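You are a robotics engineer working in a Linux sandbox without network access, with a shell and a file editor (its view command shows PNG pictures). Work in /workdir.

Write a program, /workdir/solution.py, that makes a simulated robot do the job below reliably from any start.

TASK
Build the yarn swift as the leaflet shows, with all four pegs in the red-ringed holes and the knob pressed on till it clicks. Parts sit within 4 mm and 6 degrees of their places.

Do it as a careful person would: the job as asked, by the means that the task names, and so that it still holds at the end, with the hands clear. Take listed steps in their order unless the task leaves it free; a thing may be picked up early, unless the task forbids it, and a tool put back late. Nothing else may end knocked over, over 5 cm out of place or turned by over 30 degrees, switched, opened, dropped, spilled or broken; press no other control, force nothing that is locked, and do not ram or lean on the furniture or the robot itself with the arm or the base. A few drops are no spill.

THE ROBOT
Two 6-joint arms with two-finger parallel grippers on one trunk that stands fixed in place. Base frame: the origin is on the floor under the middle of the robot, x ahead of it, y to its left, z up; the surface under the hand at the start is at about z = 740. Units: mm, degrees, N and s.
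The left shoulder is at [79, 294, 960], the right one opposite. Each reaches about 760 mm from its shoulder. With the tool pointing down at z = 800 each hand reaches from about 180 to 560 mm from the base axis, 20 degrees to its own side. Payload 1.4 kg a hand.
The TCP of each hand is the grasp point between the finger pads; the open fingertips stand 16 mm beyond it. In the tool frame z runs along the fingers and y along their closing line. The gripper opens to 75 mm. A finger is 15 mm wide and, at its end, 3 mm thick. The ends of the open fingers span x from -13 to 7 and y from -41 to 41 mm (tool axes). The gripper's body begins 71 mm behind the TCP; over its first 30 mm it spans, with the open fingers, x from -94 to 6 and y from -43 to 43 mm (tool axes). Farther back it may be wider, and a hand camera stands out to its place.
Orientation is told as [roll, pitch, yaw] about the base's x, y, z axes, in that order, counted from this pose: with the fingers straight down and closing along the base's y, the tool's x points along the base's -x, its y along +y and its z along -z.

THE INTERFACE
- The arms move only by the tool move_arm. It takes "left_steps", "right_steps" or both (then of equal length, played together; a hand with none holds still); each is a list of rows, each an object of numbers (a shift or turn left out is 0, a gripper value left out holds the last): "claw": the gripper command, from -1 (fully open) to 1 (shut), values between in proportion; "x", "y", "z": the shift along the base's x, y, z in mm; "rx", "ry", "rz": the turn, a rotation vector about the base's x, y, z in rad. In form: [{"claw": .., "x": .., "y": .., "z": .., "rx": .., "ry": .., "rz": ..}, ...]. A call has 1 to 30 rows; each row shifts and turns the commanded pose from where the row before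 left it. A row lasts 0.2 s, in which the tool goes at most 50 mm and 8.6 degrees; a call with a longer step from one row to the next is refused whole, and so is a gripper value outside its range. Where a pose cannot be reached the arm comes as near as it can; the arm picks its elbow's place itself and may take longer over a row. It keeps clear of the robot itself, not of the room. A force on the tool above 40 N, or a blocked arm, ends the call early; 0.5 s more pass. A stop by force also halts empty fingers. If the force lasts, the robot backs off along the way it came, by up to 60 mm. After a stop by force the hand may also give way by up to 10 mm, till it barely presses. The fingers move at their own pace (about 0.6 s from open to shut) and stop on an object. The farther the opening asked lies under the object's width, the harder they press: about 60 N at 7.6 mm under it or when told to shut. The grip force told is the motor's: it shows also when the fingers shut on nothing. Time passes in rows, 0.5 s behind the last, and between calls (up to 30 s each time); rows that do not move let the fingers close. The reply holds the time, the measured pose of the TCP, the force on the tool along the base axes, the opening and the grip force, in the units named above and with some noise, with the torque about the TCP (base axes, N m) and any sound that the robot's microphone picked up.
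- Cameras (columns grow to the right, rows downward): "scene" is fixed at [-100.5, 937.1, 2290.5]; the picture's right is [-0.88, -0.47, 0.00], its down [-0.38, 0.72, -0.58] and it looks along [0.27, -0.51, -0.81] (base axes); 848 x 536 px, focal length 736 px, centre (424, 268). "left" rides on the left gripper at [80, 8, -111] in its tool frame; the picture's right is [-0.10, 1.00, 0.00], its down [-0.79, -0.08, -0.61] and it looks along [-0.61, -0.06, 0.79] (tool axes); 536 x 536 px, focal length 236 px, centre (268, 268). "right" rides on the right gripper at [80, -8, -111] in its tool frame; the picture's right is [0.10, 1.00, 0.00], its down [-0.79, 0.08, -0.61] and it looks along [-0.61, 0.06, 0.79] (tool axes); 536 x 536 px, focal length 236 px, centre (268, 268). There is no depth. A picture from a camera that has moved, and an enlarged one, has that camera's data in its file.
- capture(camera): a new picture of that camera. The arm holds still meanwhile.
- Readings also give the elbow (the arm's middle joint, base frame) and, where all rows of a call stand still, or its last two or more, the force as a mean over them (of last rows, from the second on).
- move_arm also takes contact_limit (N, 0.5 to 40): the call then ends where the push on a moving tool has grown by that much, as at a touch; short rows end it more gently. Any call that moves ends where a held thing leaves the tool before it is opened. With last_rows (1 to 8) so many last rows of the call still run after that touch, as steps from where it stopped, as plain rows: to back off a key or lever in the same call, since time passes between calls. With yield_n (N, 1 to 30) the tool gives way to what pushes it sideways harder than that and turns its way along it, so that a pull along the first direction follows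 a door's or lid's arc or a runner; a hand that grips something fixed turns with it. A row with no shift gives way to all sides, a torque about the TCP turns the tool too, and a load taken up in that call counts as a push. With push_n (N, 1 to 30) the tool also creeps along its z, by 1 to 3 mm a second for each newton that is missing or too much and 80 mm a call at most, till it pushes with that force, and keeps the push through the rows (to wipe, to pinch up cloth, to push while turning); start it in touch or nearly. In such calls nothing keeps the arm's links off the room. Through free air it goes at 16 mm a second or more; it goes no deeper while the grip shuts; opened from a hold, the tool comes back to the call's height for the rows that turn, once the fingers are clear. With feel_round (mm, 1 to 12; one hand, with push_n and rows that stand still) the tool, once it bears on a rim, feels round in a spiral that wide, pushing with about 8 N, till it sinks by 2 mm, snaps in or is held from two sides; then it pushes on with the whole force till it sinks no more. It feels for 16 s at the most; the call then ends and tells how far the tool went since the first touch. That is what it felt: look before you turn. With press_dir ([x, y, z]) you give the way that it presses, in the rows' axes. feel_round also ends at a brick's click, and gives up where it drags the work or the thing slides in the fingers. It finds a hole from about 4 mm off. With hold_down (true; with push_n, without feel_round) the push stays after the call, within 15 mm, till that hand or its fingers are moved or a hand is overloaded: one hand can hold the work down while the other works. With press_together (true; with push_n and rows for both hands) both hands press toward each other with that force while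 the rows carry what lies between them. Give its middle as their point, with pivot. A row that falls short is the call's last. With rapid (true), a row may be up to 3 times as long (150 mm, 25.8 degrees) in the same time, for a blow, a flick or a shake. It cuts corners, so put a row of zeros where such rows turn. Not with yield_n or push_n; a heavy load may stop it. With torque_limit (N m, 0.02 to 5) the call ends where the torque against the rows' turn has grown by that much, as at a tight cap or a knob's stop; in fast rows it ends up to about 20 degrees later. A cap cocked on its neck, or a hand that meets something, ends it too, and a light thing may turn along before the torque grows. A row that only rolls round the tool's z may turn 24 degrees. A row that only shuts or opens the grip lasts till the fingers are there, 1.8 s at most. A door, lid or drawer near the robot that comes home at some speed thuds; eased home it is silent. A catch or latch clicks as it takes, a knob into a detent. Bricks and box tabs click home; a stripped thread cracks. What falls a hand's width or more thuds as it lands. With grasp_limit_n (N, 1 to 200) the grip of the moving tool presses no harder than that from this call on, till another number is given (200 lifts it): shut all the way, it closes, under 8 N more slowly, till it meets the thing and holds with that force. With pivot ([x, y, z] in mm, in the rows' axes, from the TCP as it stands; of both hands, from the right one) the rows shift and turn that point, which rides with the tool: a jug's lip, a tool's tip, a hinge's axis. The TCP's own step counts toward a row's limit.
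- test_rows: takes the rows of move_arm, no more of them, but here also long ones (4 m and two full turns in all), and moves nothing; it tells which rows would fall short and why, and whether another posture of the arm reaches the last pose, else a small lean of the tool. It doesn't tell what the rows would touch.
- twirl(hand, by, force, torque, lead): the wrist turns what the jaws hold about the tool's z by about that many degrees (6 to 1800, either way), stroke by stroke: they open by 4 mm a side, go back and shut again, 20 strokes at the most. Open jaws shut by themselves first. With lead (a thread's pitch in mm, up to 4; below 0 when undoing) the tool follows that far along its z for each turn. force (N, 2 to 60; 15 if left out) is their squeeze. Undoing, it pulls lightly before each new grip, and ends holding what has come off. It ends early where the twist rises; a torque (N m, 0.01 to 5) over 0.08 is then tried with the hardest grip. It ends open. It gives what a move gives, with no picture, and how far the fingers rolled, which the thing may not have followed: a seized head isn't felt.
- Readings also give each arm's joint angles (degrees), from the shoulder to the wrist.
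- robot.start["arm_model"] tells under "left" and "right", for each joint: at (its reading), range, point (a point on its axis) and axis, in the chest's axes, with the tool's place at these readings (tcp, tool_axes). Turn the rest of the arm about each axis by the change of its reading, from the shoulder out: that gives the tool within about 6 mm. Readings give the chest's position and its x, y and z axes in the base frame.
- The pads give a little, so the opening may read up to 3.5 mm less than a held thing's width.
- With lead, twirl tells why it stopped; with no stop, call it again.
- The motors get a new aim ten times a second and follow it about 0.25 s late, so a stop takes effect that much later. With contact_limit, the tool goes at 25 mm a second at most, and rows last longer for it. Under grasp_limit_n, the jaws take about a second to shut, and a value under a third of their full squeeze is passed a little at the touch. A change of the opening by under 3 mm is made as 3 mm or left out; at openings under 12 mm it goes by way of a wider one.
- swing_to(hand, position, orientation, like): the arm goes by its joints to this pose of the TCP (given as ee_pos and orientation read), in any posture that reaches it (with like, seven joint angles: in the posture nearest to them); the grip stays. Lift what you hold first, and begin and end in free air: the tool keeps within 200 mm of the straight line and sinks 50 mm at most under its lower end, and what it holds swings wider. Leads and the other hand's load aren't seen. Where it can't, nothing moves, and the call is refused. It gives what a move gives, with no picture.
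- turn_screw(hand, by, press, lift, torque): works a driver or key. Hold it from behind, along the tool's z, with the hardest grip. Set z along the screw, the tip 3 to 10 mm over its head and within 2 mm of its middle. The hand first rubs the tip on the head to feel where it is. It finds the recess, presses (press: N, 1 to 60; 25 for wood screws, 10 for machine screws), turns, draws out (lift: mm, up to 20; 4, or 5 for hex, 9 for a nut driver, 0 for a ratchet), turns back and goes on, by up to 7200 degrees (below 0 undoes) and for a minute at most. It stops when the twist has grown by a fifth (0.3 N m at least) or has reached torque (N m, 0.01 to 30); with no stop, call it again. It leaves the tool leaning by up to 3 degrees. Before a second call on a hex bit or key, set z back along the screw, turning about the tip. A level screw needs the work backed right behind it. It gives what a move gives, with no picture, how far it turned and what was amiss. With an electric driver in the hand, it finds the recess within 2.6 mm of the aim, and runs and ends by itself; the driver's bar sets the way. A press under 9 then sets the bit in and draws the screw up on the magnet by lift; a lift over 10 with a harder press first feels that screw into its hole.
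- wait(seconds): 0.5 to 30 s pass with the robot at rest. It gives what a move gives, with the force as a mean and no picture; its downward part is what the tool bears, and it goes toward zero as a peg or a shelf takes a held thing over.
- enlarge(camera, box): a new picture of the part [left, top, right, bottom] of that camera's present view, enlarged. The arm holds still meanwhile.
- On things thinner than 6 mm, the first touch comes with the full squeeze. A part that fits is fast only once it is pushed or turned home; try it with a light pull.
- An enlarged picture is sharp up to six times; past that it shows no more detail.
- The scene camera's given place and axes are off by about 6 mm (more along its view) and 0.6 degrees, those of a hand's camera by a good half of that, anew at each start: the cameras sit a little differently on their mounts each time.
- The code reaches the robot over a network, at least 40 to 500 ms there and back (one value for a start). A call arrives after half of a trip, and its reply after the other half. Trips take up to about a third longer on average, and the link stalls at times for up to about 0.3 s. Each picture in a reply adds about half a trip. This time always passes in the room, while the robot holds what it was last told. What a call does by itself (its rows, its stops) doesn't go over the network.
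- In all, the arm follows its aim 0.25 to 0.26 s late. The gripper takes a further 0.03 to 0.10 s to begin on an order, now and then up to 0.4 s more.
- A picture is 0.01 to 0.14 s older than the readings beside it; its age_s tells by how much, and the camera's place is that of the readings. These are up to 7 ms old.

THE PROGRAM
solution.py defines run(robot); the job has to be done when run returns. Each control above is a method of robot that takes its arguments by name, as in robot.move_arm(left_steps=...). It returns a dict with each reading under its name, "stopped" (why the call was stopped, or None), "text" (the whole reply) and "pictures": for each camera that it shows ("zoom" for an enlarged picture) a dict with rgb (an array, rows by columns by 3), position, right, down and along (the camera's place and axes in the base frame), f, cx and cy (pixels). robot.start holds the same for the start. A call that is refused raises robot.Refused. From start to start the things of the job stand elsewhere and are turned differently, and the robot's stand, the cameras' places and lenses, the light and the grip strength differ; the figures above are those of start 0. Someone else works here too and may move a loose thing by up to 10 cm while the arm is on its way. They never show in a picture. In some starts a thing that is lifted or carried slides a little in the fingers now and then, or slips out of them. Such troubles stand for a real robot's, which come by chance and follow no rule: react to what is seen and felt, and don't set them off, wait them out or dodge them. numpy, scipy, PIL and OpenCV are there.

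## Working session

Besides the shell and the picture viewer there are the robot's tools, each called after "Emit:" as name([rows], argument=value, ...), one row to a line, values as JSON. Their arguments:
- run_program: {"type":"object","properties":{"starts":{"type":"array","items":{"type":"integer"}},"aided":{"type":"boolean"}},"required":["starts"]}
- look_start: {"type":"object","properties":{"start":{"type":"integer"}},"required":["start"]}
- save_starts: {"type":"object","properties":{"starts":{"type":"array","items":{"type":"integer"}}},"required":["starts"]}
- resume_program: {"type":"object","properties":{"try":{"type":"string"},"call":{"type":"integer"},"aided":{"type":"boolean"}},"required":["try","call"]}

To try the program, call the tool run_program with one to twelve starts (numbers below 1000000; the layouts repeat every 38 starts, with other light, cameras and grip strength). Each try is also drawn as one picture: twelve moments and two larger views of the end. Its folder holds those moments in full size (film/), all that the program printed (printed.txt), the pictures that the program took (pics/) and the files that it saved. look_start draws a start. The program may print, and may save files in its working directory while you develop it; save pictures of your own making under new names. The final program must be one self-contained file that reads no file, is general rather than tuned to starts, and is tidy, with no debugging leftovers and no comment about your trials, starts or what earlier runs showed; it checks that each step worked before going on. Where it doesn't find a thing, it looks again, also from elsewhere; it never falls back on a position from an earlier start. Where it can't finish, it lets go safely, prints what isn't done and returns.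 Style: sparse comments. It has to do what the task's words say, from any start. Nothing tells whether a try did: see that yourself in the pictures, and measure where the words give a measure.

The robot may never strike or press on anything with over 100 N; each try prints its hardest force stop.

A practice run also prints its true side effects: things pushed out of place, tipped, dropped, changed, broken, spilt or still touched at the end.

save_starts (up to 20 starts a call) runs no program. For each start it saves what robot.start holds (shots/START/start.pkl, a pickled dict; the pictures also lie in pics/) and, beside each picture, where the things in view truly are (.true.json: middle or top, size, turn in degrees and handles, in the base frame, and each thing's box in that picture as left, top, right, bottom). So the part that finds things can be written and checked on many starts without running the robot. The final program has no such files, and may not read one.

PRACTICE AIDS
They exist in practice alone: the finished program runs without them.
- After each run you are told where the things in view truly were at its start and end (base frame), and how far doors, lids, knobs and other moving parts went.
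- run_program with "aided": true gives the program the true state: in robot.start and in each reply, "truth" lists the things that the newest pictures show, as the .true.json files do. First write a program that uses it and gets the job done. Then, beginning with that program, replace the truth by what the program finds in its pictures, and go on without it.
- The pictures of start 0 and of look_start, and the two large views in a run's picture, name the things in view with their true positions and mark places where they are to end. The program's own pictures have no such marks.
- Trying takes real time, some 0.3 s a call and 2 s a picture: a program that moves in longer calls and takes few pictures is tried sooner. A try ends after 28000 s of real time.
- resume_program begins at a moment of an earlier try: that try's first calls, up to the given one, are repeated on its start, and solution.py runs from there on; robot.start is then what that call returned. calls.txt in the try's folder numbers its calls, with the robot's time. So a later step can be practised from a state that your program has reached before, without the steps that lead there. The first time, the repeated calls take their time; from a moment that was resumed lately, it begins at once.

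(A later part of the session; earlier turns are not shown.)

```bash
cd /workdir && cat src/70_hands.py src/85_job.py src/90_run.py
```

```text
IN_BLOCK = dict(zip(STANDING, ((-100, 0, 7), (-50, 0, 7), (50, 0, 7), (100, 0, 7), (0, 0, 5))))
UPRIGHT = np.array([2, 2, .1, 1, 1, 1])
# x, y to the hand's own side, yaw and lean of the tool, high over the table
PARKED = (250, 500, 35, 0)
SURVEYS = (((330, 430, 15, 0), (470, 410, -10, 12), (440, 120, -20, 12), (330, 130, -45, 0)),
           ((330, 560, 45, 0), (540, 300, 10, 15), (400, 260, -60, 0), (300, 30, -25, -10)))
GOOD, FAIR = .66, .48


class Lost(Failed):
    def __init__(self, name):
        super().__init__(f'the {name} is not where it was')


def levelled(M, z):
    return flat(*M[:2, 3], z, yaw_of(M))


def in_frame(spread, M):
    """The information matrix of spreads that are given along the axes of M."""
    R = np.kron(np.eye(2), M[:3, :3])
    return R @ np.diag((np.array(spread) * ([1] * 3 + [DEG] * 3)) ** -2.) @ R.T


def framing(name, M):
    """The point and the span for an enlarged picture of the part."""
    size = SHAPES[name].size
    return (apply(M, UP * size[2] * .4), 170) if SHAPES[name].round else (None, None)


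def around(name, M):
    """Poses to start a search from, the nearest first."""
    shifts = np.r_[np.zeros((1, 3)), circle(6) * 6, circle(12) * 12]
    return [shifted(M, d) @ flat(0, 0, 0, turn) for d in shifts for turn in ((0,) if SHAPES[name].round else (0, 4, -4))]


class Hands(Planner):
    """Looks at parts, takes them, carries them and lets them go."""

    def solids(self, *without):
        return [placed(s, M) for n, M in self.things.items() if n not in without for s in SHAPES[n].solids]

    def high_pose(self, arm, x, y, yaw, lean):
        side = 1 if arm.hand == 'left' else -1
        return inv(self.rig.cal.board()) @ tool_pose((x, side * y, 968 + 25 * (ARMS[1] in self.done)), side * yaw, lean)

    def look_around(self, places):
        """Pictures from above by each empty hand."""
        views = []
        for arm in self.rig.arms.values():
            self.park(arm)
        for arm in (a for a in self.rig.arms.values() if not a.holds):
            own, first = [], not self.rig.cal.views[arm.hand]
            for place in places:
                self.fly(arm, self.high_pose(arm, *place))
                own.append(arm.look())
                dbg('survey', own[-1], located=own[-1].info is not None)
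            located = [view for view in own if view.info is not None]
            if first:
                arm.find_fingers(own)
                self.find_board(arm, located)
            self.park(arm)
            views += located
        return views

    def find_board(self, arm, views):
        """The grid repeats, so the board's outline has to tell which of its squares the views show."""
        if not views:
            raise Failed('cannot find the board')
        middle = Survey(views).board_middle()
        dbg('middle', None, middle=middle)
        self.rig.cal.recentre(arm.hand, middle)
        arm.fix = np.zeros(6)
        for view in views:
            view.C = shifted(view.C, -middle)
            view.screens = arm.screens(view.C)

    def fly(self, arm, goal):
        if self.things:
            self.travel(arm, goal)
        else:
            arm.move(goal, speed=200)

    def travel(self, arm, goal, opening=None):
        up, over, down = self.route(arm, goal, opening)
        if norm(gap(arm.tool(up[-1]), arm.tool())[:3]) > 12:
            arm.follow(up[1:], 130)
        arm.follow(np.r_[over, down], 190, opening)

    def park(self, arm):
        goal = self.high_pose(arm, *PARKED)
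        if norm(gap(goal, arm.tool())[:3]) > 40:
            self.fly(arm, goal)

    def make_way(self, arm):
        for other in self.rig.arms.values():
            if other is not arm:
                self.park(other)

    def measure(self, name, views, spread, start=None, reach=2.5):
        start = self.things[name] if start is None else start
        return fit(SHAPES[name], start, spread, views, self.solids(name), reach)

    def search(self, name, views, spread, starts):
        """The fit from the first start, or, if that is poor, the best one in the newest view from any start."""
        best = self.measure(name, views, spread, starts[0], 3)
        for start in starts:
            if best.support > GOOD or best.count < 12:
                break
            found = self.measure(name, views[-1:], spread, start, 4)
            if found.support > best.support + .04 and found.count > 20:
                best = found
        return best

    def expected(self, name):
        """Where a loose part should be, and how free it is there."""
        M = self.things[name]
        floor = IN_BLOCK[name][2] if name in STANDING else ground(M[:3, 3])
        if tilt_of(M) > 1.5 + 2 * (name in STANDING) or abs(M[2, 3] - floor) > 2.5:
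            return M, FREE
        return levelled(M, floor), UPRIGHT if name in STANDING else LEVEL

    def update_loose(self, name, views):
        M, spread = self.expected(name)
        found = self.search(name, views, spread, around(name, M))
        dbg('loose ' + name, views[-1], found, moved=gap(found.M, M) * [1, 1, 1, 57, 57, 57])
        if found.support < FAIR or found.count < 25:
            raise Lost(name)
        self.things[name] = found.M

    def update_held(self, arm, view):
        """Measures how the part sits in the fingers, in which it may have slid or turned."""
        name, T = arm.holds, view.C @ inv(arm.eye)
        M = self.things[name] = T @ arm.grip
        found = self.measure(name, [view], in_frame([.7, .2, .2, .3, 1, .3], T), reach=1.5)
        best, count = found.support + .035, found.count
        for drop, turn in itertools.product((0, 5, 11, -5), (0, -6, 6, -13, 13, -22, 22)):
            start = nudged(M, np.r_[-UP * drop, T[:3, 1] * turn * DEG], apply(T, UP * 10))
            slid = self.measure(name, [view], in_frame([3, .3, 3, .4, 4, .4], T), start, 3.)
            moved = gap(slid.M, M)
            score = slid.support - .008 * norm(moved[3:]) / DEG - .012 * max(moved[2], 0)
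            if score > best and slid.count > .6 * count:
                best, found = score, slid
            if found.support > GOOD:
                break
        dbg('held ' + name, view, found, moved=gap(inv(T) @ found.M, arm.grip) * [1, 1, 1, 57, 57, 57])
        self.things[name], arm.grip = found.M, inv(T) @ found.M

    def sight(self, arm):
        if arm.opening < grip_width(arm.holds) - 5:
            raise Failed(f'the {arm.holds} has slipped out')
        view = arm.look(*framing(arm.holds, shifted(arm.held(), -UP * 20)))
        self.update_held(arm, view)
        return view

    def take(self, name, target):
        plan = self.plan(name, target)
        if plan is None:
            raise Failed(f'no hand can take the {name}')
        arm, grip = plan.arm, inv(self.things[name]) @ plan.pick
        dbg('take ' + name, None, hand=arm.hand, cost=plan.cost, roll=plan.roll)
        self.make_way(arm)
        above = apply(self.things[name], UP * SHAPES[name].size[2])[2] - plan.pick[2, 3] + 20
        self.travel(arm, shifted(plan.pick, UP * (above + 16)), grip_width(name) + 14 + 4 * (name in PEGS) + abs(plan.roll) / 3)
        arm.rest()
        views = [arm.look(*framing(name, self.things[name]))]
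        self.update_loose(name, views)
        goal = self.things[name] @ grip
        dbg('over', None, err=gap(arm.tool(), goal) * [1, 1, 1, 57, 57, 57])
        arm.move(shifted(goal, UP * (above + 3)), speed=55)
        arm.settle(shifted(goal, UP * (above + 3)), 3.5, 2)
        arm.move(goal, speed=55)
        allowed = [2.5, 1.8, 4] if name in STANDING else [2.5, 4, 2] if SHAPES[name].round else [6, 4, 2.5]
        for attempt in range(4):
            views.append(arm.look(*framing(name, self.things[name])))
            self.update_loose(name, views[-2:])
            goal = self.things[name] @ grip
            miss = gap(inv(goal) @ arm.tool(), np.eye(4))
            dbg('at grip', None, miss=miss * [1, 1, 1, 57, 57, 57])
            if (np.abs(miss) < np.array(allowed + [.035, .035, .05]) * (1 + attempt / 3)).all():
                break
            arm.settle(goal, 1.3, 2)
        else:
            raise Failed(f'the hand does not get round the {name}')
        arm.claw(0)
        dbg('shut', None, opening=arm.opening)
        if not -4.5 < arm.opening - grip_width(name) < 3:
            raise Failed(f'the fingers missed the {name}')
        view = arm.look(*framing(name, self.things[name]))
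        closing = arm.tool()[:3, 1]
        centred = shifted(self.things[name] @ rolled(name, plan.roll), closing * (closing @ gap(arm.tool(), goal)[:3]))
        found = self.measure(name, [view], [2, 2, .15 + abs(plan.roll) / 6, 1, 1, 2], centred, 3)
        dbg('gripped', view, found, moved=gap(found.M, self.things[name]) * [1, 1, 1, 57, 57, 57], grip=(inv(arm.tool()) @ found.M)[:3, 3])
        arm.holds, arm.grip = name, inv(arm.tool()) @ found.M
        arm.move(shifted(arm.tool(), UP * 28), speed=45, free=False)
        return arm

    def holding(self, name, target):
        """The arm that holds the part so that it can go to target. Whatever else is held is put aside first."""
        for arm in self.rig.arms.values():
            if arm.holds and (arm.holds != name or not self.plan(name, target)):
                self.put_aside(arm)
        return self.holder(name) or self.take(name, target)

    def put_aside(self, arm, for_good=False):
        self.set_down(arm, self.free_spot(arm.holds, levelled(self.things[FEET[0]], 0), self.things, for_good))

    def facing(self, arm, target):
        """The like turn of target at which the hand holds the part best."""
        name = arm.holds
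        cost = self.pose_costs(arm, name, inv(arm.grip)[None], target, self.things, True, -2)[1]
        if not np.isfinite(cost.min()):
            raise Failed(f'the hand cannot bring the {name} to its place')
        return spins(name)[cost[:, 0].argmin()]

    def carry(self, arm, M):
        self.make_way(arm)
        self.travel(arm, M @ inv(arm.grip))
        arm.rest()
        return self.sight(arm)

    def bring(self, arm, M, speed=40, free=True):
        arm.move(M @ inv(arm.grip), speed=speed, free=free)

    def let_go(self, arm):
        name, self.things[arm.holds], arm.holds = arm.holds, arm.held(), None
        arm.relax()
        arm.claw(grip_width(name) + 11 + 4 * (name in PEGS))
        top = apply(self.things[name], UP * SHAPES[name].size[2])[2]
        arm.move(shifted(arm.tool(), UP * (top + 32 - arm.tool()[2, 3])), speed=60)

    def set_down(self, arm, spot):
        name, goal = arm.holds, spot @ self.facing(arm, spot)
        self.carry(arm, shifted(goal, UP * 22))
        for extra in (1.5, 5):
            self.bring(arm, shifted(goal, -UP * extra), free=False)
            dbg('lowered', None, miss=gap(arm.held(), goal) * [1, 1, 1, 57, 57, 57])
            if arm.held()[2, 3] < goal[2, 3] + 2:
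                break
        self.let_go(arm)
        self.things[name] = levelled(self.things[name], goal[2, 3])
        self.update_loose(name, [arm.look(*framing(name, self.things[name]))])

    def shift(self, name, spot):
        self.set_down(self.holding(name, spot), spot)


@contextlib.contextmanager
def told():
    """Prints a trouble and goes on."""
    try:
        yield
    except Failed as trouble:
        print('Trouble:', trouble)


class Builder(Fitter):
    def __init__(self, robot):
        super().__init__(Rig(robot, flat(430, 20, 746)))
        self.site, self.holes, self.clicked = None, {}, False

    def take_stock(self):
        """Looks at everything from above, and from more places if something is missing."""
        views = []
        for places in SURVEYS:
            views += self.look_around(places)
            missing = self.identify(Survey(views, [placed(box((0, -230, 0), (10, 270, 310)), LEAFLET)]))
            dbg('STOCK', None, missing=str(missing), done=len(self.done))
            if not missing:
                return
        raise Failed('cannot find the ' + ', the '.join(missing))

    def identify(self, survey):
        """Brings the places of all things up to date; returns those that were not found."""
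        if FEET[1] in self.done:
            self.find_swift(survey)
        else:
            self.done.clear()
        loose = [n for n in ('block',) + ARMS + FEET + ('riser', 'ring', 'knob') + STANDING if n not in self.done and not self.holder(n)]
        for name in loose:
            if name in self.things:
                M, spread = self.expected(name)
                found = self.measure(name, survey.views, spread, M, 4)
                dbg('still ' + name, None, found)
                self.things[name] = found.M
                if found.support < .55:
                    del self.things[name]
        for name in loose:
            if name not in self.things:
                M = self.find_in_block(name, survey.views) if name in STANDING else survey.find(name, self.things)
                if M is not None:
                    self.things[name] = M
        return [name for name in loose if name not in self.things]

    def find_in_block(self, name, views):
        if 'block' not in self.things:
            return None
        places = [levelled(self.things['block'], 0) @ flat(*IN_BLOCK[n]) for n in STANDING if SHAPES[n] is SHAPES[name]]
        for M in sorted(places, key=lambda M: -M[1, 3]):
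            if all(norm(M[:2, 3] - self.things[n][:2, 3]) > 20 for n in STANDING if n in self.things):
                found = self.measure(name, views, UPRIGHT, M, 3)
                dbg('in block ' + name, None, found)
                if found.support > .4:
                    return found.M
        return None

    def find_swift(self, survey):
        """Measures what is built, and whether the pegs and the part that was put on last are seated."""
        views, before = survey.views, self.things[FEET[1]]
        found = self.measure(FEET[1], views, LEVEL, levelled(before, 0), 4)
        others = {n: M for n, M in self.things.items() if n not in self.done}
        for M in survey.candidates('dark', SHAPES[FEET[1]].size, others, 3) if found.support < .55 else ():
            start = flat(*M[:2, 3], 0, yaw_of(before) + wrap(yaw_of(M) - yaw_of(before), 90))
            found = max(found, survey.settled(FEET[1], start, []), key=lambda f: f.support)
        dbg('swift', None, found, moved=gap(found.M, before) * [1, 1, 1, 57, 57, 57])
        self.move_along(self.done, levelled(found.M, 0) @ inv(levelled(before, 0)))
        self.things[FEET[0]] = self.measure(FEET[0], views, LEVEL, levelled(self.things[FEET[0]], 0), 3).M
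        for name in (n for n in ARMS if n in self.done):
            self.find_arm(name, views)
        for name in [n for n in self.done if n in PEGS] + [n for n in self.remaining()[:1] if not self.holder(n)]:
            if name in self.things and (name not in PEGS or name in self.holes):
                was = self.things[name]
                near = norm(was[:2, 3] - self.seat(name)[0][:2, 3]) < 30
                self.done = [n for n in self.done if n != name]
                if near and self.at_seat(name, views) and (name != 'knob' or self.clicked):
                    self.done.append(name)

    def find_arm(self, name, views):
        before = self.things[name]
        level = flat(*self.things['spindle'][:2, 3], SEATS[name][0], yaw_of(before))
        best = self.measure(name, views, ARM_PLAY, level, 4)
        for turn in sorted(np.arange(-44, 45, 2), key=abs):
            if best.support > GOOD:
                break
            best = max(best, self.measure(name, views, ARM_PLAY, level @ flat(0, 0, 0, turn), 4), key=lambda f: f.support)
        dbg('find arm', None, best, moved=gap(best.M, before) * [1, 1, 1, 57, 57, 57])
        borne = [n for n in self.done if n in PEGS and self.holes[n][0] == name]
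        self.move_along([name] + borne + list(ARMS[1:]) * (name == ARMS[0] and ARMS[1] in self.done), best.M @ inv(before))

    def remaining(self):
        return [name for name in STEPS if name not in self.done]

    def make_room(self):
        """Settles where the swift stands, and moves aside what is in the way."""
        site = levelled(self.things[FEET[0]], 0)
        if not self.done and self.site is not None and norm(gap(site, self.site) * [1, 1, 0, 0, 0, 170]) < 20:
            self.done.append(FEET[0])
        site, moves = (site, self.clearing(site)) if self.done else self.choose_site()
        dbg('SITE', None, at=site[:2, 3], yaw=yaw_of(site), moves=str([n for n, _ in moves]))
        for name, spot in moves:
            self.shift(name, spot)
        self.done, self.site = self.done or [FEET[0]], levelled(self.things[FEET[0]], 0)

    def fit_peg(self, peg):
        """Fills the farthest free red hole, with whichever peg gets there best, if need be by way of another hole."""
        taken, near = [self.holes[n] for n in self.done if n in PEGS], self.things['block'][:2, 3] - [400, 0]
        free = sorted(((a, s) for a in ARMS for s in (1, -1) if (a, s) not in taken), key=lambda h: -norm(self.hole(*h)[:2, 3] - near))
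        loose = [peg] if self.holder(peg) else [n for n in PEGS if n not in self.done]
        plans = {n: self.plan(n, self.hole(*free[0])) for n in loose}
        best = min(loose, key=lambda n: (plans[n].cost if plans[n] else 99) - self.things[n][1, 3] / 40)
        self.things[peg], self.things[best] = self.things[best], self.things[peg]
        if not plans[best]:
            k = self.relay(peg, self.hole(*free[0]), [self.hole(*h) for h in free[1:]], self.things)
            dbg('RELAY', None, k=k)
            if k is None:
                raise Failed('no hand can bring a peg to the far hole')
            self.holes[peg] = free[1 + k]
            self.fit_in(peg)
            self.done.remove(peg)
        self.holes[peg] = free[0]
        self.fit_in(peg)

    def skew(self):
        """By how much the arms are turned from their place over the feet."""
        return np.mean([wrap(yaw_of(self.things[n]) - yaw_of(self.things[FEET[0]]) - SEATS[n][1], 180) for n in ARMS])

    def turn_arms(self):
        """Takes an arm loosely between the fingers and swings it to its place."""
        turn = -np.clip(self.skew(), -25, 25)
        arm, name, grip = self.plan_swing(turn)
        dbg('SWING', None, turn=turn, hand=arm.hand, name=name, x=grip[0, 3])
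        self.make_way(arm)
        self.travel(arm, shifted(self.things[name] @ grip, UP * 45), 52)
        arm.rest()
        self.update_arms(name, [arm.look()])
        start = self.things[name] @ grip
        arm.move(shifted(start, UP * 28), start, speed=50)
        self.update_arms(name, [arm.look()])
        arm.settle(self.things[name] @ grip, 2.5, 2)
        arm.claw(36)
        for _ in range(3):
            self.update_arms(name, [arm.look()])
            dbg('skew', None, skew=self.skew())
            if abs(self.skew()) < 1.2:
                break
            turns = np.linspace(0, -np.clip(self.skew(), -25, 25), 5)[1:]
            goals = [self.things[name] @ flat(0, 0, 0, t) @ grip for t in turns]
            arm.move(*goals, speed=25, free=False)
            self.move_along([n for n in self.done if n in ARMS + PEGS], goals[-1] @ inv(self.things[name] @ grip))
        arm.claw(52)
        arm.move(shifted(arm.tool(), UP * 45), speed=50)

    def build(self):
        """Goes through the leaflet's steps, and takes stock again after any trouble and at the end."""
        for _ in range(12):
            try:
                self.take_stock()
                if not self.remaining() and abs(self.skew()) < 3:
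                    return True
                self.make_room()
                for name in self.remaining():
                    (self.fit_peg if name in PEGS else self.fit_in)(name)
                if abs(self.skew()) > 2:
                    self.turn_arms()
            except Failed as trouble:
                print('Trouble:', trouble)
                dbg('TROUBLE', None, e=str(trouble))
                self.back_off(shun=not isinstance(trouble, Lost))
        return False

    def back_off(self, shun):
        """Frees the hands from whatever they touch; with shun, later plans avoid the pose in which a hand failed."""
        for arm in self.rig.arms.values():
            name = arm.holds
            if name and arm.opening < grip_width(name) - 5:
                del self.things[name]
                arm.holds = None
            with told():
                arm.relax()
                if arm.tool()[2, 3] < 190:
                    arm.shunned += [arm.tool()] * shun
                    if not arm.holds:
                        arm.claw(min(arm.opening + 10, 75))
                    arm.move(shifted(arm.tool(), UP * min(70, 205 - arm.tool()[2, 3])), speed=50, free=False)
                arm.rest()
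            if arm.holds:
                self.things[name] = arm.held()

    def give_up(self):
        """Sets down what the hands hold, takes them away and tells what is not done."""
        for arm in self.rig.arms.values():
            with told():
                if arm.holds:
                    self.put_aside(arm, for_good=True)
            with told():
                self.park(arm)
        print('Not done:', ', '.join(self.remaining()) or 'turning the arms to their place over the feet')


def run(robot):
    job = Builder(robot)
    if job.build():
        print('The swift is built.')
    else:
        job.give_up()
```

```bash
cd /workdir && cat lg.sh; ./lg.sh 021_start23 125 260 "zzzz" 330 | head -70; grep -n "" runs/021_start23/calls.txt | sed -n 135,152p | cut -c1-250
```

```text
#!/usr/bin/env python
import sys,re
a=sys.argv
for l in open(f'/workdir/runs/{a[1]}/dbg.txt'):
    c=l.split()[0] if l.strip() else ''
    if c.isdigit() and int(a[2])<=int(c)<=int(a[3]) and not(len(a)>4 and a[4] and re.search(a[4],l)):
        l=re.sub(r' slid=.*','',l.rstrip());l=re.sub(r'-?0\.00\b','0',l);l=re.sub(r'(?<![0-9])0\.','.',l);print(l[:int(a[5]) if len(a)>5 else 130])
125 held riser v125 sup .70/407 moved=[.03 .01 -.02 0 .02 0]
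125 stand v125 sup .79/947 moved=[.10 -.21 -.23 .07 -.03 .04]
125 hover error=[.57 .02 0] height=6.54 tilt=.47
125 aligned parts=[.40 .41 0]
127 held riser v127 sup .67/407 moved=[0 -.01 0 .02 -.02 0]
127 stand v127 sup .80/459 moved=[-.14 -.09 -.14 .03 -.02 .05]
127 DEPTH riser rim=58.01 miss=[-1.16 .58 46.43 -.33 .27 -.07] own=[-1.18 -.52]
129 held riser v129 sup .70/371 moved=[.04 .04 -.09 -.03 -.05 .01]
129 stand v129 sup .75/384 moved=[-.12 .15 -.11 .02 -.02 .03]
129 DEPTH riser rim=58.01 miss=[.90 .57 .02 -.04 -.12 .01] own=[.13 1.06]
133 stand v133 sup .78/406 moved=[.16 .09 -.16 .03 -.01 -.01]
133 built riser v133 sup .73/344 miss=[.70 .38 -.16 -.57 -.26 0]
134 spindle v134 sup .71/124 top=[-.17 .16 89.00]
134 take ring hand=left cost=4.02 roll=0
137 rest moved=[-.04 -.08 -.06 -.14 .07 .06] bias=[.02 -.07 -.07 -.04 .02 0] stick=[.34 1.47 .74 .79 .69 .58]
138 loose ring v138 sup .81/171 moved=[-.05 -.02 .03 -.01 -.01 0]
138 over err=[-2.23 1.96 27.46 .22 .06 .79]
141 loose ring v141 sup .81/344 moved=[-.01 -.01 .04 -.01 -.01 0]
141 at grip miss=[1.70 -4.11 .92 .50 .34 -.07]
144 loose ring v144 sup .81/347 moved=[-.01 -.05 0 0 -.02 0]
144 at grip miss=[-.55 .95 -1.18 -.17 .08 .09]
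145 shut opening=33.00
146 gripped v146 sup .85/133 moved=[.45 .10 .03 .06 -.11 0] grip=[.55 .41 17.74]
147 !! text=left joints allow a turn about the tool's z of: [50.0, -190.0] | stopped in row 7 (left hand): the held thing left the tool; the commanded pose is now the measured one
147 TROUBLE e=the left arm stopped short: stopped in row 7 (left hand): the held thing left the tool; the commanded pose is now the measured one
151 rest moved=[.03 .09 .07 -.11 -.02 0] bias=[.01 .02 0 .05 .01 0] stick=[.34 1.50 .71 .74 .69 .58]
153 rest moved=[-.01 0 -.01 -.01 0 0] bias=[0 -.06 -.12 -.01 0 .03] stick=[.25 1.35 .92 .64 .64 .67]
156 survey v156 located=True
158 survey v158 located=True
160 survey v160 located=True
162 survey v162 located=True
165 survey v165 located=True
167 survey v167 located=True
169 survey v169 located=True
171 survey v171 located=True
172 swift sup .82/608 moved=[.01 .11 .38 .40 -.34 -.02]
172 still block sup .81/730
172 still lower arm sup .79/1223
172 still upper arm sup .80/1251
172 still knob sup .74/102
172 still peg 1 sup .79/341
172 still peg 2 sup .81/242
172 still peg 3 sup .69/137
172 still peg 4 sup .73/103
172 candidate ring at=[93.76 286.31 0] yaw=0 sup=.81 score=.81
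172 candidate ring at=[206.71 -217.22 -7.73] yaw=.01 sup=.17 score=.17
172 candidate ring at=[203.85 256.12 -7.65] yaw=-.01 sup=.16 score=.16
172 STOCK missing=[] done=4
172 SITE at=[3.23 1.85] yaw=99.27 moves=[]
172 take ring hand=left cost=4.06 roll=0
174 rest moved=[-.07 -.07 -.05 .02 .02 .10] bias=[-.02 -.05 -.08 .01 .01 .10] stick=[.38 1.44 .78 .68 .74 .70]
175 loose ring v175 sup .80/177 moved=[-.14 .01 .08 .01 -.01 0]
175 over err=[-1.51 1.44 26.88 .11 .16 .13]
178 loose ring v178 sup .80/352 moved=[-.01 .02 .08 .02 -.01 0]
178 at grip miss=[.99 .73 .13 -.37 .10 .20]
179 shut opening=33.80
180 gripped v180 sup .85/134 moved=[-.49 .28 .02 0 -.09 0] grip=[-.43 -.26 17.68]
182 TRIAL ring
183 rest moved=[-.10 .07 .07 -.10 .04 -.10] bias=[-.01 -.06 .03 -.08 .03 .03] stick=[.38 1.42 .73 .70 .73 .71]
184 held ring v184 sup .85/148 moved=[.13 .21 0 -.01 .09 0]
184 stand v184 sup .84/387 moved=[-.06 -.07 -.10 .01 .02 -.03]
184 spindle v184 sup .72/100 top=[-.13 .24 88.99]
186 held ring v186 sup .85/148 moved=[.01 .04 0 -.07 0 .02]
189 held ring v189 sup .85/148 moved=[-.02 -.02 -.02 -.05 -.05 .01]
189 stand v189 sup .84/370 moved=[.19 0 -.14 .03 .01 .02]
189 hover error=[.76 -1.34 0] height=4.82 tilt=.19
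189 trim error=[.76 -1.34 0] height=4.82 change=[-.33 -.13 0] trail=[.69 .73 .69]
190 trim error=[-1.35 1.38 0] height=5.22 change=[.43 .02 0] trail=[1.03 .70 .69]
191 trim error=[-1.50 1.39 0] height=5.38 change=[.46 -.01 0] trail=[1.21 .70 .69]
192 trim error=[.17 -.28 0] height=5.29 change=[-.07 -.02 0] trail=[1.17 .70 .69]
135:135 279.2 s move_arm
136:136 283.4 s move_arm
137:137 284.4 s swing_to
138:138 284.7 s enlarge
139:139 286.6 s move_arm
140:140 288.2 s move_arm
141:141 288.5 s enlarge
142:142 290.5 s move_arm
143:143 292.3 s move_arm
144:144 292.6 s enlarge
145:145 294.0 s move_arm
146:146 294.3 s enlarge
147:147 296.5 s move_arm
148:148 297.9 s move_arm
149:149 299.1 s move_arm
150:150 302.3 s move_arm
151:151 303.3 s swing_to
152:152 304.7 s move_arm
```

```bash
cd /workdir && ./lg.sh 021_start23 193 420 "zzzz" 420 | head -60; cat runs/021_start23/printed.txt | cut -c1-200 | head -20
```

```text
193 held ring v193 sup .84/148 moved=[.01 0 -.02 -.03 .04 .01]
193 stand v193 sup .84/740 moved=[.04 -.12 -.23 .04 .01 .03]
193 hover error=[.57 -.18 0] height=4.86 tilt=.10
193 aligned parts=[.53 .27 0]
195 held ring v195 sup .84/130 moved=[-.01 0 0 -.02 -.07 0]
195 stand v195 sup .85/365 moved=[.12 -.03 -.12 .03 -.01 .04]
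195 DEPTH ring rim=27.99 miss=[-1.23 .52 18.14 -.27 -.31 -.03] own=[.30 -1.31]
197 held ring v197 sup .75/119 moved=[.01 .02 0 0 .01 0]
197 stand v197 sup .85/357 moved=[-.04 -.04 -.13 .03 0 -.01]
197 DEPTH ring rim=27.99 miss=[-1.35 .75 .07 .07 .01 -.02] own=[.18 -1.54]
201 stand v201 sup .85/363 moved=[.10 .05 -.12 .03 -.01 0]
201 built ring v201 sup .78/156 miss=[-1.25 .73 .57 .01 -.21 0]
202 spindle v202 sup .73/108 top=[-.90 .52 89.02]
202 take lower arm hand=left cost=4.37 roll=9
205 !! text=left hand out of reach, approached as far as the arm can: row 3 (row 3: the arm would meet the robot's body; short by 6.0 mm and .0 degrees) | left joints allow a turn about the tool's z of: [70.0, 0
205 TROUBLE e=the left arm stopped short: out of reach
209 rest moved=[.17 .01 .01 .02 -.04 .12] bias=[.03 -.07 -.08 .01 .02 .06] stick=[.38 1.46 .71 .72 .73 .71]
211 rest moved=[.03 .02 -.02 .07 .03 .02] bias=[-.03 -.07 -.10 .03 -.03 -.07] stick=[.29 1.34 .92 .66 .66 .67]
214 survey v214 located=True
216 survey v216 located=True
218 survey v218 located=True
220 survey v220 located=True
223 survey v223 located=True
225 survey v225 located=True
227 survey v227 located=True
229 survey v229 located=True
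230 swift sup .82/649 moved=[-.32 .06 .38 .40 -.34 0]
230 still block sup .83/672
230 still lower arm sup .78/1202
230 still upper arm sup .80/1253
230 still knob sup .74/102
230 still peg 1 sup .78/339
230 still peg 2 sup .81/235
230 still peg 3 sup .72/137
230 still peg 4 sup .73/105
230 STOCK missing=[] done=5
230 SITE at=[3.26 1.83] yaw=99.29 moves=[]
230 take lower arm hand=left cost=4.46 roll=9
231 !! text=left hand out of reach, approached as far as the arm can: row 26 (row 26: the arm would meet the robot's body; short by 8.0 mm and .0 degrees) | left joints allow a turn about the tool's z of: [20.0,
231 TROUBLE e=the left arm stopped short: out of reach
235 rest moved=[.10 0 .05 -.06 .05 .11] bias=[.01 -.07 .03 -.09 .02 .03] stick=[.35 1.34 .67 .74 .74 .78]
237 rest moved=[.06 .04 -.02 .05 .09 -.01] bias=[-.02 -.07 -.06 -.03 -.03 -.07] stick=[.32 1.38 .96 .63 .69 .65]
240 survey v240 located=True
242 survey v242 located=True
244 survey v244 located=True
246 survey v246 located=True
249 survey v249 located=True
251 survey v251 located=True
253 survey v253 located=True
255 survey v255 located=True
256 swift sup .83/650 moved=[.01 .03 .39 .40 -.34 0]
256 still block sup .83/674
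256 still lower arm sup .78/1226
256 still upper arm sup .80/1256
256 still knob sup .77/102
256 still peg 1 sup .79/339
256 still peg 2 sup .81/235
256 still peg 3 sup .71/140
256 still peg 4 sup .74/106
256 STOCK missing=[] done=5
Trouble: the left arm stopped short: stopped in row 7 (left hand): the held thing left the tool; the commanded pose is now the measured one
Trouble: the left arm stopped short: out of reach
Trouble: the left arm stopped short: out of reach
Trouble: the left arm stopped short: out of reach
Trouble: the left arm stopped short: out of reach
Trouble: the left arm stopped short: out of reach
Trouble: the left arm stopped short: out of reach
Trouble: the left arm stopped short: out of reach
Trouble: the left arm stopped short: out of reach
Trouble: the left arm stopped short: out of reach
Trouble: the left arm stopped short: out of reach
Trouble: the right arm stopped short: out of reach
Not done: lower arm, upper arm, peg 1, peg 2, peg 3, peg 4, knob
calls 479 time 1014.6 cpu 121Exception ignored on flushing sys.stdout:
BrokenPipeError: [Errno 32] Broken pipe
```

```bash
cd /workdir && cat src/60_plan.py
```

```text
STEPS = ('lower foot', 'upper foot', 'spindle', 'riser', 'ring', 'lower arm', 'upper arm') + PEGS + ('knob',)
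FEET, ARMS, STANDING = STEPS[:2], STEPS[5:7], PEGS + ('spindle',)
SEATS = {'lower foot': (0, 0), 'upper foot': (0, 90), 'spindle': (4, 0), 'riser': (24, 0), 'ring': (54, 0),
         'lower arm': (62, 45), 'upper arm': (62, 135), 'knob': (82, 0)}
PEG_SEAT = 5.
LEAFLET = pose(rot([0, 29 * DEG, 0]), (205, 0, TABLE_Z))
FINGER_BALLS = np.array([(2, 1, 13, 3), (-4, 1, 12, 3), (2, 2, 5, 4), (-9, 2, 5, 4), (1, 3, -7, 5), (-11, 3, -7, 5),
                         (-22, 3, -8, 5), (-1, 6, -24, 8), (-17, 6, -24, 8), (-34, 6, -26, 8), (-5, 9, -43, 11),
                         (-28, 8, -43, 11), (-50, 6, -45, 10), (-6, 12, -62, 13), (-34, 12, -62, 13),
                         (-60, 10, -64, 13), (-83, 8, -68, 13)], float)
HAND_BALLS = np.array([(x, y, -88, 21) for x in (-8, -44, -78) for y in (-30, 0, 30)] +
                      [(-44, 0, -130, 36), (-44, 0, -175, 40), (-44, 0, -225, 62), (88, 0, -121, 24), (40, 0, -125, 12)], float)


def hand_balls(opening):
    fingers = on_both_fingers(FINGER_BALLS[:, :3], opening).reshape(-1, 3)
    return np.r_[np.c_[fingers, np.tile(FINGER_BALLS[:, 3], 2)], HAND_BALLS]


def part_balls(name, M=np.eye(4)):
    length, width, height = SHAPES[name].size
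    if not SHAPES[name].round:
        r = height / 2
        balls = [(x, y, r, r) for x in np.linspace(r - length / 2 - 2, length / 2 - r + 2, int(length / 16))
                 for y in (r - width / 2, width / 2 - r)]
    elif height > width:
        balls = [(0, 0, z, width / 2) for z in np.linspace(width / 2, height - width / 2, 8)]
    else:
        r = min(height / 2, 8)
        balls = [(*(e[:2] * (width / 2 - r)), z, r) for e in circle(8) for z in {r, height - r}]
    balls = np.array(balls)
    return np.c_[apply(M, balls[:, :3]), balls[:, 3]]


def prism(M, low, high, radius=0.):
    """An obstacle: a box, grown sideways by radius."""
    return M @ flat(*np.add(low, high) / 2), np.subtract(high, low) / 2, radius


def part_prism(name, M):
    length, width, height = SHAPES[name].size
    if SHAPES[name].round:
        return prism(M, (0, 0, 0), (0, 0, height), width / 2)
    return prism(M, (-length / 2, -width / 2, 0), (length / 2, width / 2, height))


def clearance(poses, balls, prisms):
    X = apply(poses, balls[:, :3]).astype('f4')
    best = np.full(X.shape[:-2], 60.)
    reach = norm(balls[:, :3], axis=1).max() + balls[:, 3].max() + 60
    for M, half, radius in prisms:
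        origin = np.maximum(np.abs((poses[..., :3, 3] - M[:3, 3]) @ M[:3, :3]) - half, 0)
        near = norm(origin, axis=-1) < reach + radius
        if near.any():
            d = np.abs((X[near] - M[:3, 3].astype('f4')) @ M[:3, :3].astype('f4')) - half.astype('f4')
            out = np.maximum(d, 0)
            side = np.hypot(out[..., 0], out[..., 1]) - radius
            distance = np.hypot(np.maximum(side, 0), out[..., 2]) + np.minimum(np.maximum(side, d[..., 2]), 0)
            best[near] = np.minimum(best[near], (distance - balls[:, 3]).min(-1))
    return best


def spins(name):
    return pose(rz(np.arange(0, 360, 15 if SHAPES[name].round else 180)))


def grip_width(name):
    return 14. if name in PEGS else SHAPES[name].size[1]


def grips(name):
    """Tool poses in the part's frame, and what each costs."""
    found = []
    for lean in (0, 12, 24, 36, -12):
        T = tool_pose((0, 0, 0), 0, lean)
        if name in STANDING:
            found.append((shifted(T, UP * 65 - apply(T, (-2, 0, 5))), 0, lean))
            continue
        tip = {'ring': 1.5, 'riser': 2.5}.get(name, 3.5)
        T = shifted(T, -apply(T, (-1, 0, 10)))
        T = shifted(T, UP * (tip - apply(T, FINGER[:2])[:, 2].min()))
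        for x in (0,) if SHAPES[name].round else (34, 48, 65, 85, -48, -65, -85):
            found.append((shifted(T, (x, 0, 0)), max(abs(x) - 34, 0) / 40 + 1.5 * (x < 0), lean))
    return np.array([f[0] for f in found]), np.array([f[1] + (f[2] / 25) ** 2 + (f[2] < 0) * .5 for f in found])


def rolled(name, angle):
    """A bar tipped on one long edge, as the fingers tip it when they close on it aslant."""
    return nudged(np.eye(4), np.r_[0, 0, 0, angle * DEG, 0, 0], np.array([0, -np.sign(angle) * grip_width(name) / 2, 0]))


def askew(direction, M):
    """0 for a direction along or across a part at M, 1 for a diagonal one."""
    return np.abs(np.sin(2 * (np.arctan2(direction[..., 1], direction[..., 0]) - yaw_of(M) * DEG)))


class Plan:
    """pick: the tool's pose for taking the part; roll: by how much the part tips then."""

    def __init__(self, cost, arm=None, pick=None, roll=0):
        self.cost, self.arm, self.pick, self.roll = cost, arm, pick, roll


class Planner:
    """Knows where things are and chooses grips, places and routes among them."""

    def __init__(self, rig):
        self.rig, self.things, self.done = rig, {}, []

    def fixed(self):
        base = inv(self.rig.cal.board())
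        shoulders = [prism(base @ flat(*arm.chain.point[0, :2]), (0, 0, 850), (0, 0, 1020), 60) for arm in self.rig.arms.values()]
        return [prism(base, (-100, -420, 795), (160, 420, 855)), prism(LEAFLET, (0, -330, 0), (200, 330, 310))] + shoulders

    def holder(self, name):
        return next((arm for arm in self.rig.arms.values() if arm.holds == name), None)

    def prisms(self, things, *without):
        return self.fixed() + [part_prism(n, M) for n, M in things.items() if n not in without]

    def pose_costs(self, arm, name, grip, M, things, placing, margin=3.):
        """What it costs to hold the part at M by each grip, for each of its like turns."""
        poses = M @ spins(name)[:, None] @ grip
        opening = grip_width(name) + (10 if placing else 14)
        q, spare, _ = arm.leeway(poses)
        _, left, slack = arm.leeway(shifted(poses, UP * (35 if placing else 22)))
        spare = np.minimum(spare, np.minimum(left + 2, slack + 3))
        lowest = apply(poses, on_both_fingers(FINGER[:2], opening).reshape(-1, 3))[..., 2].min(-1)
        ok = (spare > margin) & (lowest > min(M[2, 3], 0) + margin - 3)
        cost = np.full(ok.shape, np.inf)
        if ok.any():
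            T, prisms = poses[ok], self.prisms(things, name)
            room = np.min([clearance(shifted(T, UP * h), hand_balls(opening), prisms) + h / 15 for h in (0, 15, 40, 80)], 0)
            sight = apply(T, [(-80., 0, 100)])[:, 0, :2]
            cost[ok] = np.where(room > margin - 1, (np.maximum(12 - room, 0) / 5) ** 2 + (np.maximum(14 - spare[ok], 0) / 7) ** 2 +
                                (q[ok][:, 5] / 1.6) ** 2 / 2 + np.maximum(np.abs(sight) - BOARD_HALF + 50, 0).sum(1) / 80, np.inf)
            for S in arm.shunned:
                cost[ok] += 4 * np.exp(-((gap(T, S) / [40, 40, 200, .2, .2, .2]) ** 2).sum(1))
            if placing:
                cost[ok] += (np.maximum(46 - (q[ok][:, 2] - arm.chain.straight) / DEG, 0) / 6) ** 2
            if placing and name == 'upper foot':
                cost[ok] += 7 * askew(apply(T, arm.chain.wrist[None])[:, 0] - arm.shoulder(), M)
        return poses, cost

    def bearing(self, name, things):
        """The parts of the swift that this one is stuck on or in."""
        return [n for n in self.done if things[name][2, 3] > 3 and
                clearance(things[name][None], part_balls(name), [part_prism(n, things[n])])[0] < 0]

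    def plan(self, name, target=None, things=None):
        """The best way to take the part so that it can be put at target, or None."""
        things = self.things if things is None else things
        arm = self.holder(name)
        if arm and things[name] is self.things[name]:
            cost = 0 if target is None else self.pose_costs(arm, name, inv(arm.grip)[None], target, things, True, -2)[1].min()
            return Plan(cost, arm) if np.isfinite(cost) else None
        grip, own = grips(name)
        above = np.array([shifted(things[name], UP * h) for h in (25, 50, 75)])
        over = [part_prism(n, things[n]) for n in things if n not in [name, 'block'] + self.bearing(name, things)]
        if clearance(above, part_balls(name), over).min() < 3:
            return None
        best, onward = None, {}
        for roll in (0,) if SHAPES[name].round else (0, 9, -9, 17, -17):
            extra = abs(roll) / 3
            for arm in self.rig.arms.values() if best is None or best.cost > extra + 5 else ():
                poses, pick = self.pose_costs(arm, name, grip, things[name] @ rolled(name, roll), things, False)
                cost = own + pick.min(0) + extra
                if target is not None and np.isfinite(cost).any():
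                    if arm not in onward:
                        onward[arm] = self.pose_costs(arm, name, grip, target, things, True)[1].min(0)
                    cost += onward[arm]
                k = cost.argmin()
                if cost[k] < (best.cost if best else np.inf):
                    best = Plan(cost[k], arm, poses[pick[:, k].argmin(), k], roll)
        return best

    def relay(self, peg, target, holes, things):
        """The index of the hole in which one hand can best leave the peg for the other to take it on to target, or None."""
        legs = [(self.plan(peg, M, things), self.plan(peg, target, dict(things, **{peg: M}))) for M in holes]
        return min(((a.cost + b.cost, k) for k, (a, b) in enumerate(legs) if a and b), default=(0, None))[1]

    def layout(self, site):
        """Every part's pose in the finished swift; the pegs go from the far holes to the near ones."""
        seats = {name: site @ flat(0, 0, z, turn) for name, (z, turn) in SEATS.items()}
        holes = [seats[arm] @ flat(s * RED_HOLE, 0, PEG_SEAT) for arm in ARMS for s in (1, -1)]
        holes.sort(key=lambda M: -norm(M[:2, 3] - self.things['block'][:2, 3] + [400, 0]))
        return dict(seats, **dict(zip(PEGS, holes)))

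    def in_the_way(self, site, things):
        """The loose parts that lie where the swift goes, or that it would shut in."""
        seats, found = self.layout(site), []
        for name in (n for n in STEPS[1:] if n not in self.done + list(STANDING) and things[n][2, 3] < 10 and not self.holder(n)):
            earlier = {n: seats[n] for n in STEPS[:STEPS.index(name)]}
            feet = [part_prism(n, seats[n]) for n in FEET if n in earlier]
            if clearance(things[name][None], part_balls(name), feet)[0] < 9:
                found.append(name)
            elif not self.plan(name, seats[name], dict(things, **earlier)) and self.plan(name, None, things):
                found.append(name)
        return found

    def site_cost(self, site):
        seats, things = self.layout(site), dict(self.things)
        moved = self.in_the_way(site, things)
        cost = sum(8. if name in ARMS else 4. for name in moved)
        for name in moved:
            del things[name]
        for name in STEPS:
            if name in things and not (name == 'lower foot' and site is things[name]):
                plan = self.plan(name, seats[name], things)
                if plan:
                    cost += plan.cost + 3 * (name == 'lower foot')
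                else:
                    cost += 12 if name == PEGS[0] and self.relay(name, seats[name], [seats[n] for n in PEGS[1:]], things) is not None else 60
            things[name] = seats[name]
        return cost

    def choose_site(self):
        """A place for the lower foot that both hands reach and that few parts have to make way for, and the moves to it."""
        base, here = inv(self.rig.cal.board()), self.things['lower foot']
        sites = [here] + [flat(*apply(base, (x, y, 746))[:2], 0, turn) for x in range(370, 461, 15)
                          for y in range(-120, 101, 20) for turn in range(0, 180, 5)]
        poses = np.array(sites)
        where = (self.rig.cal.board() @ poses)[:, :2, 3]
        left, right = [norm(where - arm.chain.point[0, :2], axis=1) for arm in self.rig.arms.values()]
        cost = np.maximum(left - 460, 0) / 12 + np.maximum(right - 430, 0) / 12 + np.maximum(400 - where[:, 0], 0) / 15
        cost += np.maximum(np.abs(poses[:, 0, 3]) - 70, 0) / 8 + 2. * (np.arange(len(poses)) > 0)
        cost += 4 * askew(poses[:, :3, 3] - self.rig.arms['left'].shoulder(), poses)
        feet = np.r_[part_balls(FEET[0]), part_balls(FEET[1], flat(0, 0, 0, 90))]
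        arms = np.concatenate([part_balls(n, flat(0, 0, *SEATS[n])) for n in ARMS])
        for name, M in self.things.items():
            if name in STEPS[1:2] + STEPS[3:7] + ('knob', 'block'):
                room = clearance(poses, part_balls(FEET[0]) if name == FEET[1] else feet, [part_prism(name, M)])
                cost += (room < 10) * (100 if name == 'block' else 8 if name in ARMS else 4) + np.clip(25 - room, 0, 15) / 15
        room = clearance(poses, arms, self.fixed() + [part_prism(n, self.things[n]) for n in PEGS])
        cost += np.maximum(45 - room, 0) / 10 + 100 * (room < 12)
        tried, costs = [], []
        for k in np.argsort(cost):
            if all(norm(gap(poses[k], poses[j]) * [1, 1, 0, 0, 0, 100]) > 30 for j in tried):
                tried.append(k)
                costs.append(self.site_cost(sites[k]) + cost[k] / 2)
                while len(tried) >= 20 and min(costs) < 25 + len(tried):
                    best = np.argmin(costs)
                    try:
                        return sites[tried[best]], self.clearing(sites[tried[best]])
                    except Failed:
                        costs[best] = np.inf
            if len(tried) > 90:
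                break
        raise Failed('no room for the swift')

    def clearing(self, site):
        """The moves that free the site and bring the lower foot there."""
        things, moves = dict(self.things), []
        for name in self.in_the_way(site, things):
            things[name] = self.free_spot(name, site, things)
            moves.append((name, things[name]))
        if not self.done and site is not things[FEET[0]]:
            if not self.plan(FEET[0], site, things):
                raise Failed('no hand can move the lower foot')
            moves.append((FEET[0], site))
        return moves

    def free_spot(self, name, site, things, for_good=False):
        """A place on the board from which the part can go on the swift when its turn comes."""
        seats, here = self.layout(site), things[name]
        later = dict(things, **{n: seats[n] for n in STEPS[:STEPS.index(name)]})
        turns = [0] if SHAPES[name].round else yaw_of(here) + np.arange(-90, 90, 15)
        spots = np.array([flat(x, y, 0, turn) for x in range(-150, 151, 20)
                          for y in range(-440, 441, 20) for turn in turns])
        room = np.minimum(*[clearance(spots, part_balls(name), self.prisms(t, name)) for t in (things, later)])
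        cost = norm(gap(spots, here) * [1, 1, 0, 0, 0, 150], axis=1) / 100 + np.maximum(40 - room, 0) / 6
        cost += np.maximum(330 - norm(spots[:, :2, 3] - site[:2, 3], axis=1), 0) / 40
        cost += np.maximum(np.abs(spots[:, 0, 3]) - 110, 0) / 20
        tried, best = [], (np.inf, None)
        for k in (k for k in np.argsort(cost) if room[k] > 14):
            if all(norm(gap(spots[k], spots[j]) * [1, 1, 0, 0, 0, 150]) > 35 for j in tried):
                tried.append(k)
                onward = Plan(0) if for_good else self.plan(name, seats[name], dict(later, **{name: spots[k]}))
                there = onward and self.plan(name, spots[k], things)
                if there and cost[k] + onward.cost + there.cost < best[0]:
                    best = cost[k] + onward.cost + there.cost, spots[k]
            if len(tried) >= (12 if best[1] is not None else 60):
                break
        if best[1] is None:
            raise Failed(f'no free place for the {name}')
        return best[1]

    def plan_swing(self, turn):
        """The arm, the swift's arm and the grip on it for swinging the arms by turn."""
        best = (np.inf, None)
        grips = np.array([shifted(tool_pose((x, 0, 16), 0, lean), UP * abs(lean) / 12) for lean in (0, 12, 24, -12)
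                          for x in (-205, -110, -85, 85, 110, 205)])
        swung = {n: flat(*self.things['spindle'][:2, 3], 0, turn) @ shifted(M, -self.things['spindle'][:3, 3] * [1, 1, 0])
                 for n, M in self.things.items() if n in ARMS + PEGS}
        for arm in self.rig.arms.values():
            for name in ARMS:
                cost = sum(self.pose_costs(arm, name, grips, things[name], things, False)[1]
                           for things in (self.things, dict(self.things, **swung))) + 200 / np.abs(grips[:, 0, 3])
                i, k = np.unravel_index(cost.argmin(), cost.shape)
                if cost[i, k] < best[0]:
                    best = cost[i, k], (arm, name, spins(name)[i] @ grips[k])
        if best[1] is None:
            raise Failed('no hand can swing the arms')
        return best[1]

    def route(self, arm, goal, opening=None):
        """Joint paths up, over and down to the tool pose goal that keep clear of everything."""
        balls, start, goal = hand_balls(max(arm.opening, opening or 0)), arm.tool(), arm.tool(arm.eased(goal[None], 2)[0])
        if arm.holds:
            balls = np.r_[balls, part_balls(arm.holds, arm.grip)]
        other = next(a for a in self.rig.arms.values() if a is not arm)
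        prisms = self.prisms(self.things, arm.holds) + [prism(other.tool(), (-100, -60, -290), (110, 60, 16)),
                                                        prism(flat(0, 0), (-900, -900, -50), (900, 900, 0))]
        low = [(apply(T, balls[:, :3])[:, 2] - balls[:, 3]).min() for T in (start, goal)]
        random, best = self.rig.random, (np.inf, None)
        for detours in (0, 6, 40):
            for level in (0, 35, 55, 85, 115, 145, 175, 205):
                up, down = [arm.line(T, shifted(T, UP * max(level - z, 0)), 8) for T, z in zip((start, goal), low)]
                rooms = [clearance(arm.tool(qs), balls, prisms) for qs in (up, down)]
                if any(room[1:].min() < min(1, room[0] - 1) for room in rooms):
                    continue
                for _ in range(max(detours, 1)):
                    a, b = up[-1], down[-1]
                    via = a + (b - a) * .5
                    if detours:
                        middle = arm.tool(a + (b - a) * random.uniform())
                        via = arm.eased(nudged(middle, random.normal(size=6) * [60, 60, 30, 0, 0, .4])[None], 8)[0]
                    over = np.concatenate([np.linspace(p, q, int(np.abs(q - p).max() / (2.5 * DEG)) + 2)
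                                           for p, q in ((a, via), (via, b))])
                    tools = arm.tool(over)
                    room = clearance(tools, balls, prisms).min()
                    cost = norm(np.diff(tools[:, :3, 3], axis=0), axis=1).sum() + 12 * (len(up) + len(down)) + level / 4
                    cost += 40 * max(24 - room, 0)
                    if room > 7 and cost < best[0]:
                        best = cost, (up, over, down[::-1]), room
            if best[1] is not None and best[2] > 16:
                break
        if best[1] is None:
            raise Failed(f'no clear way for the {arm.hand} arm')
        return best[1]
```

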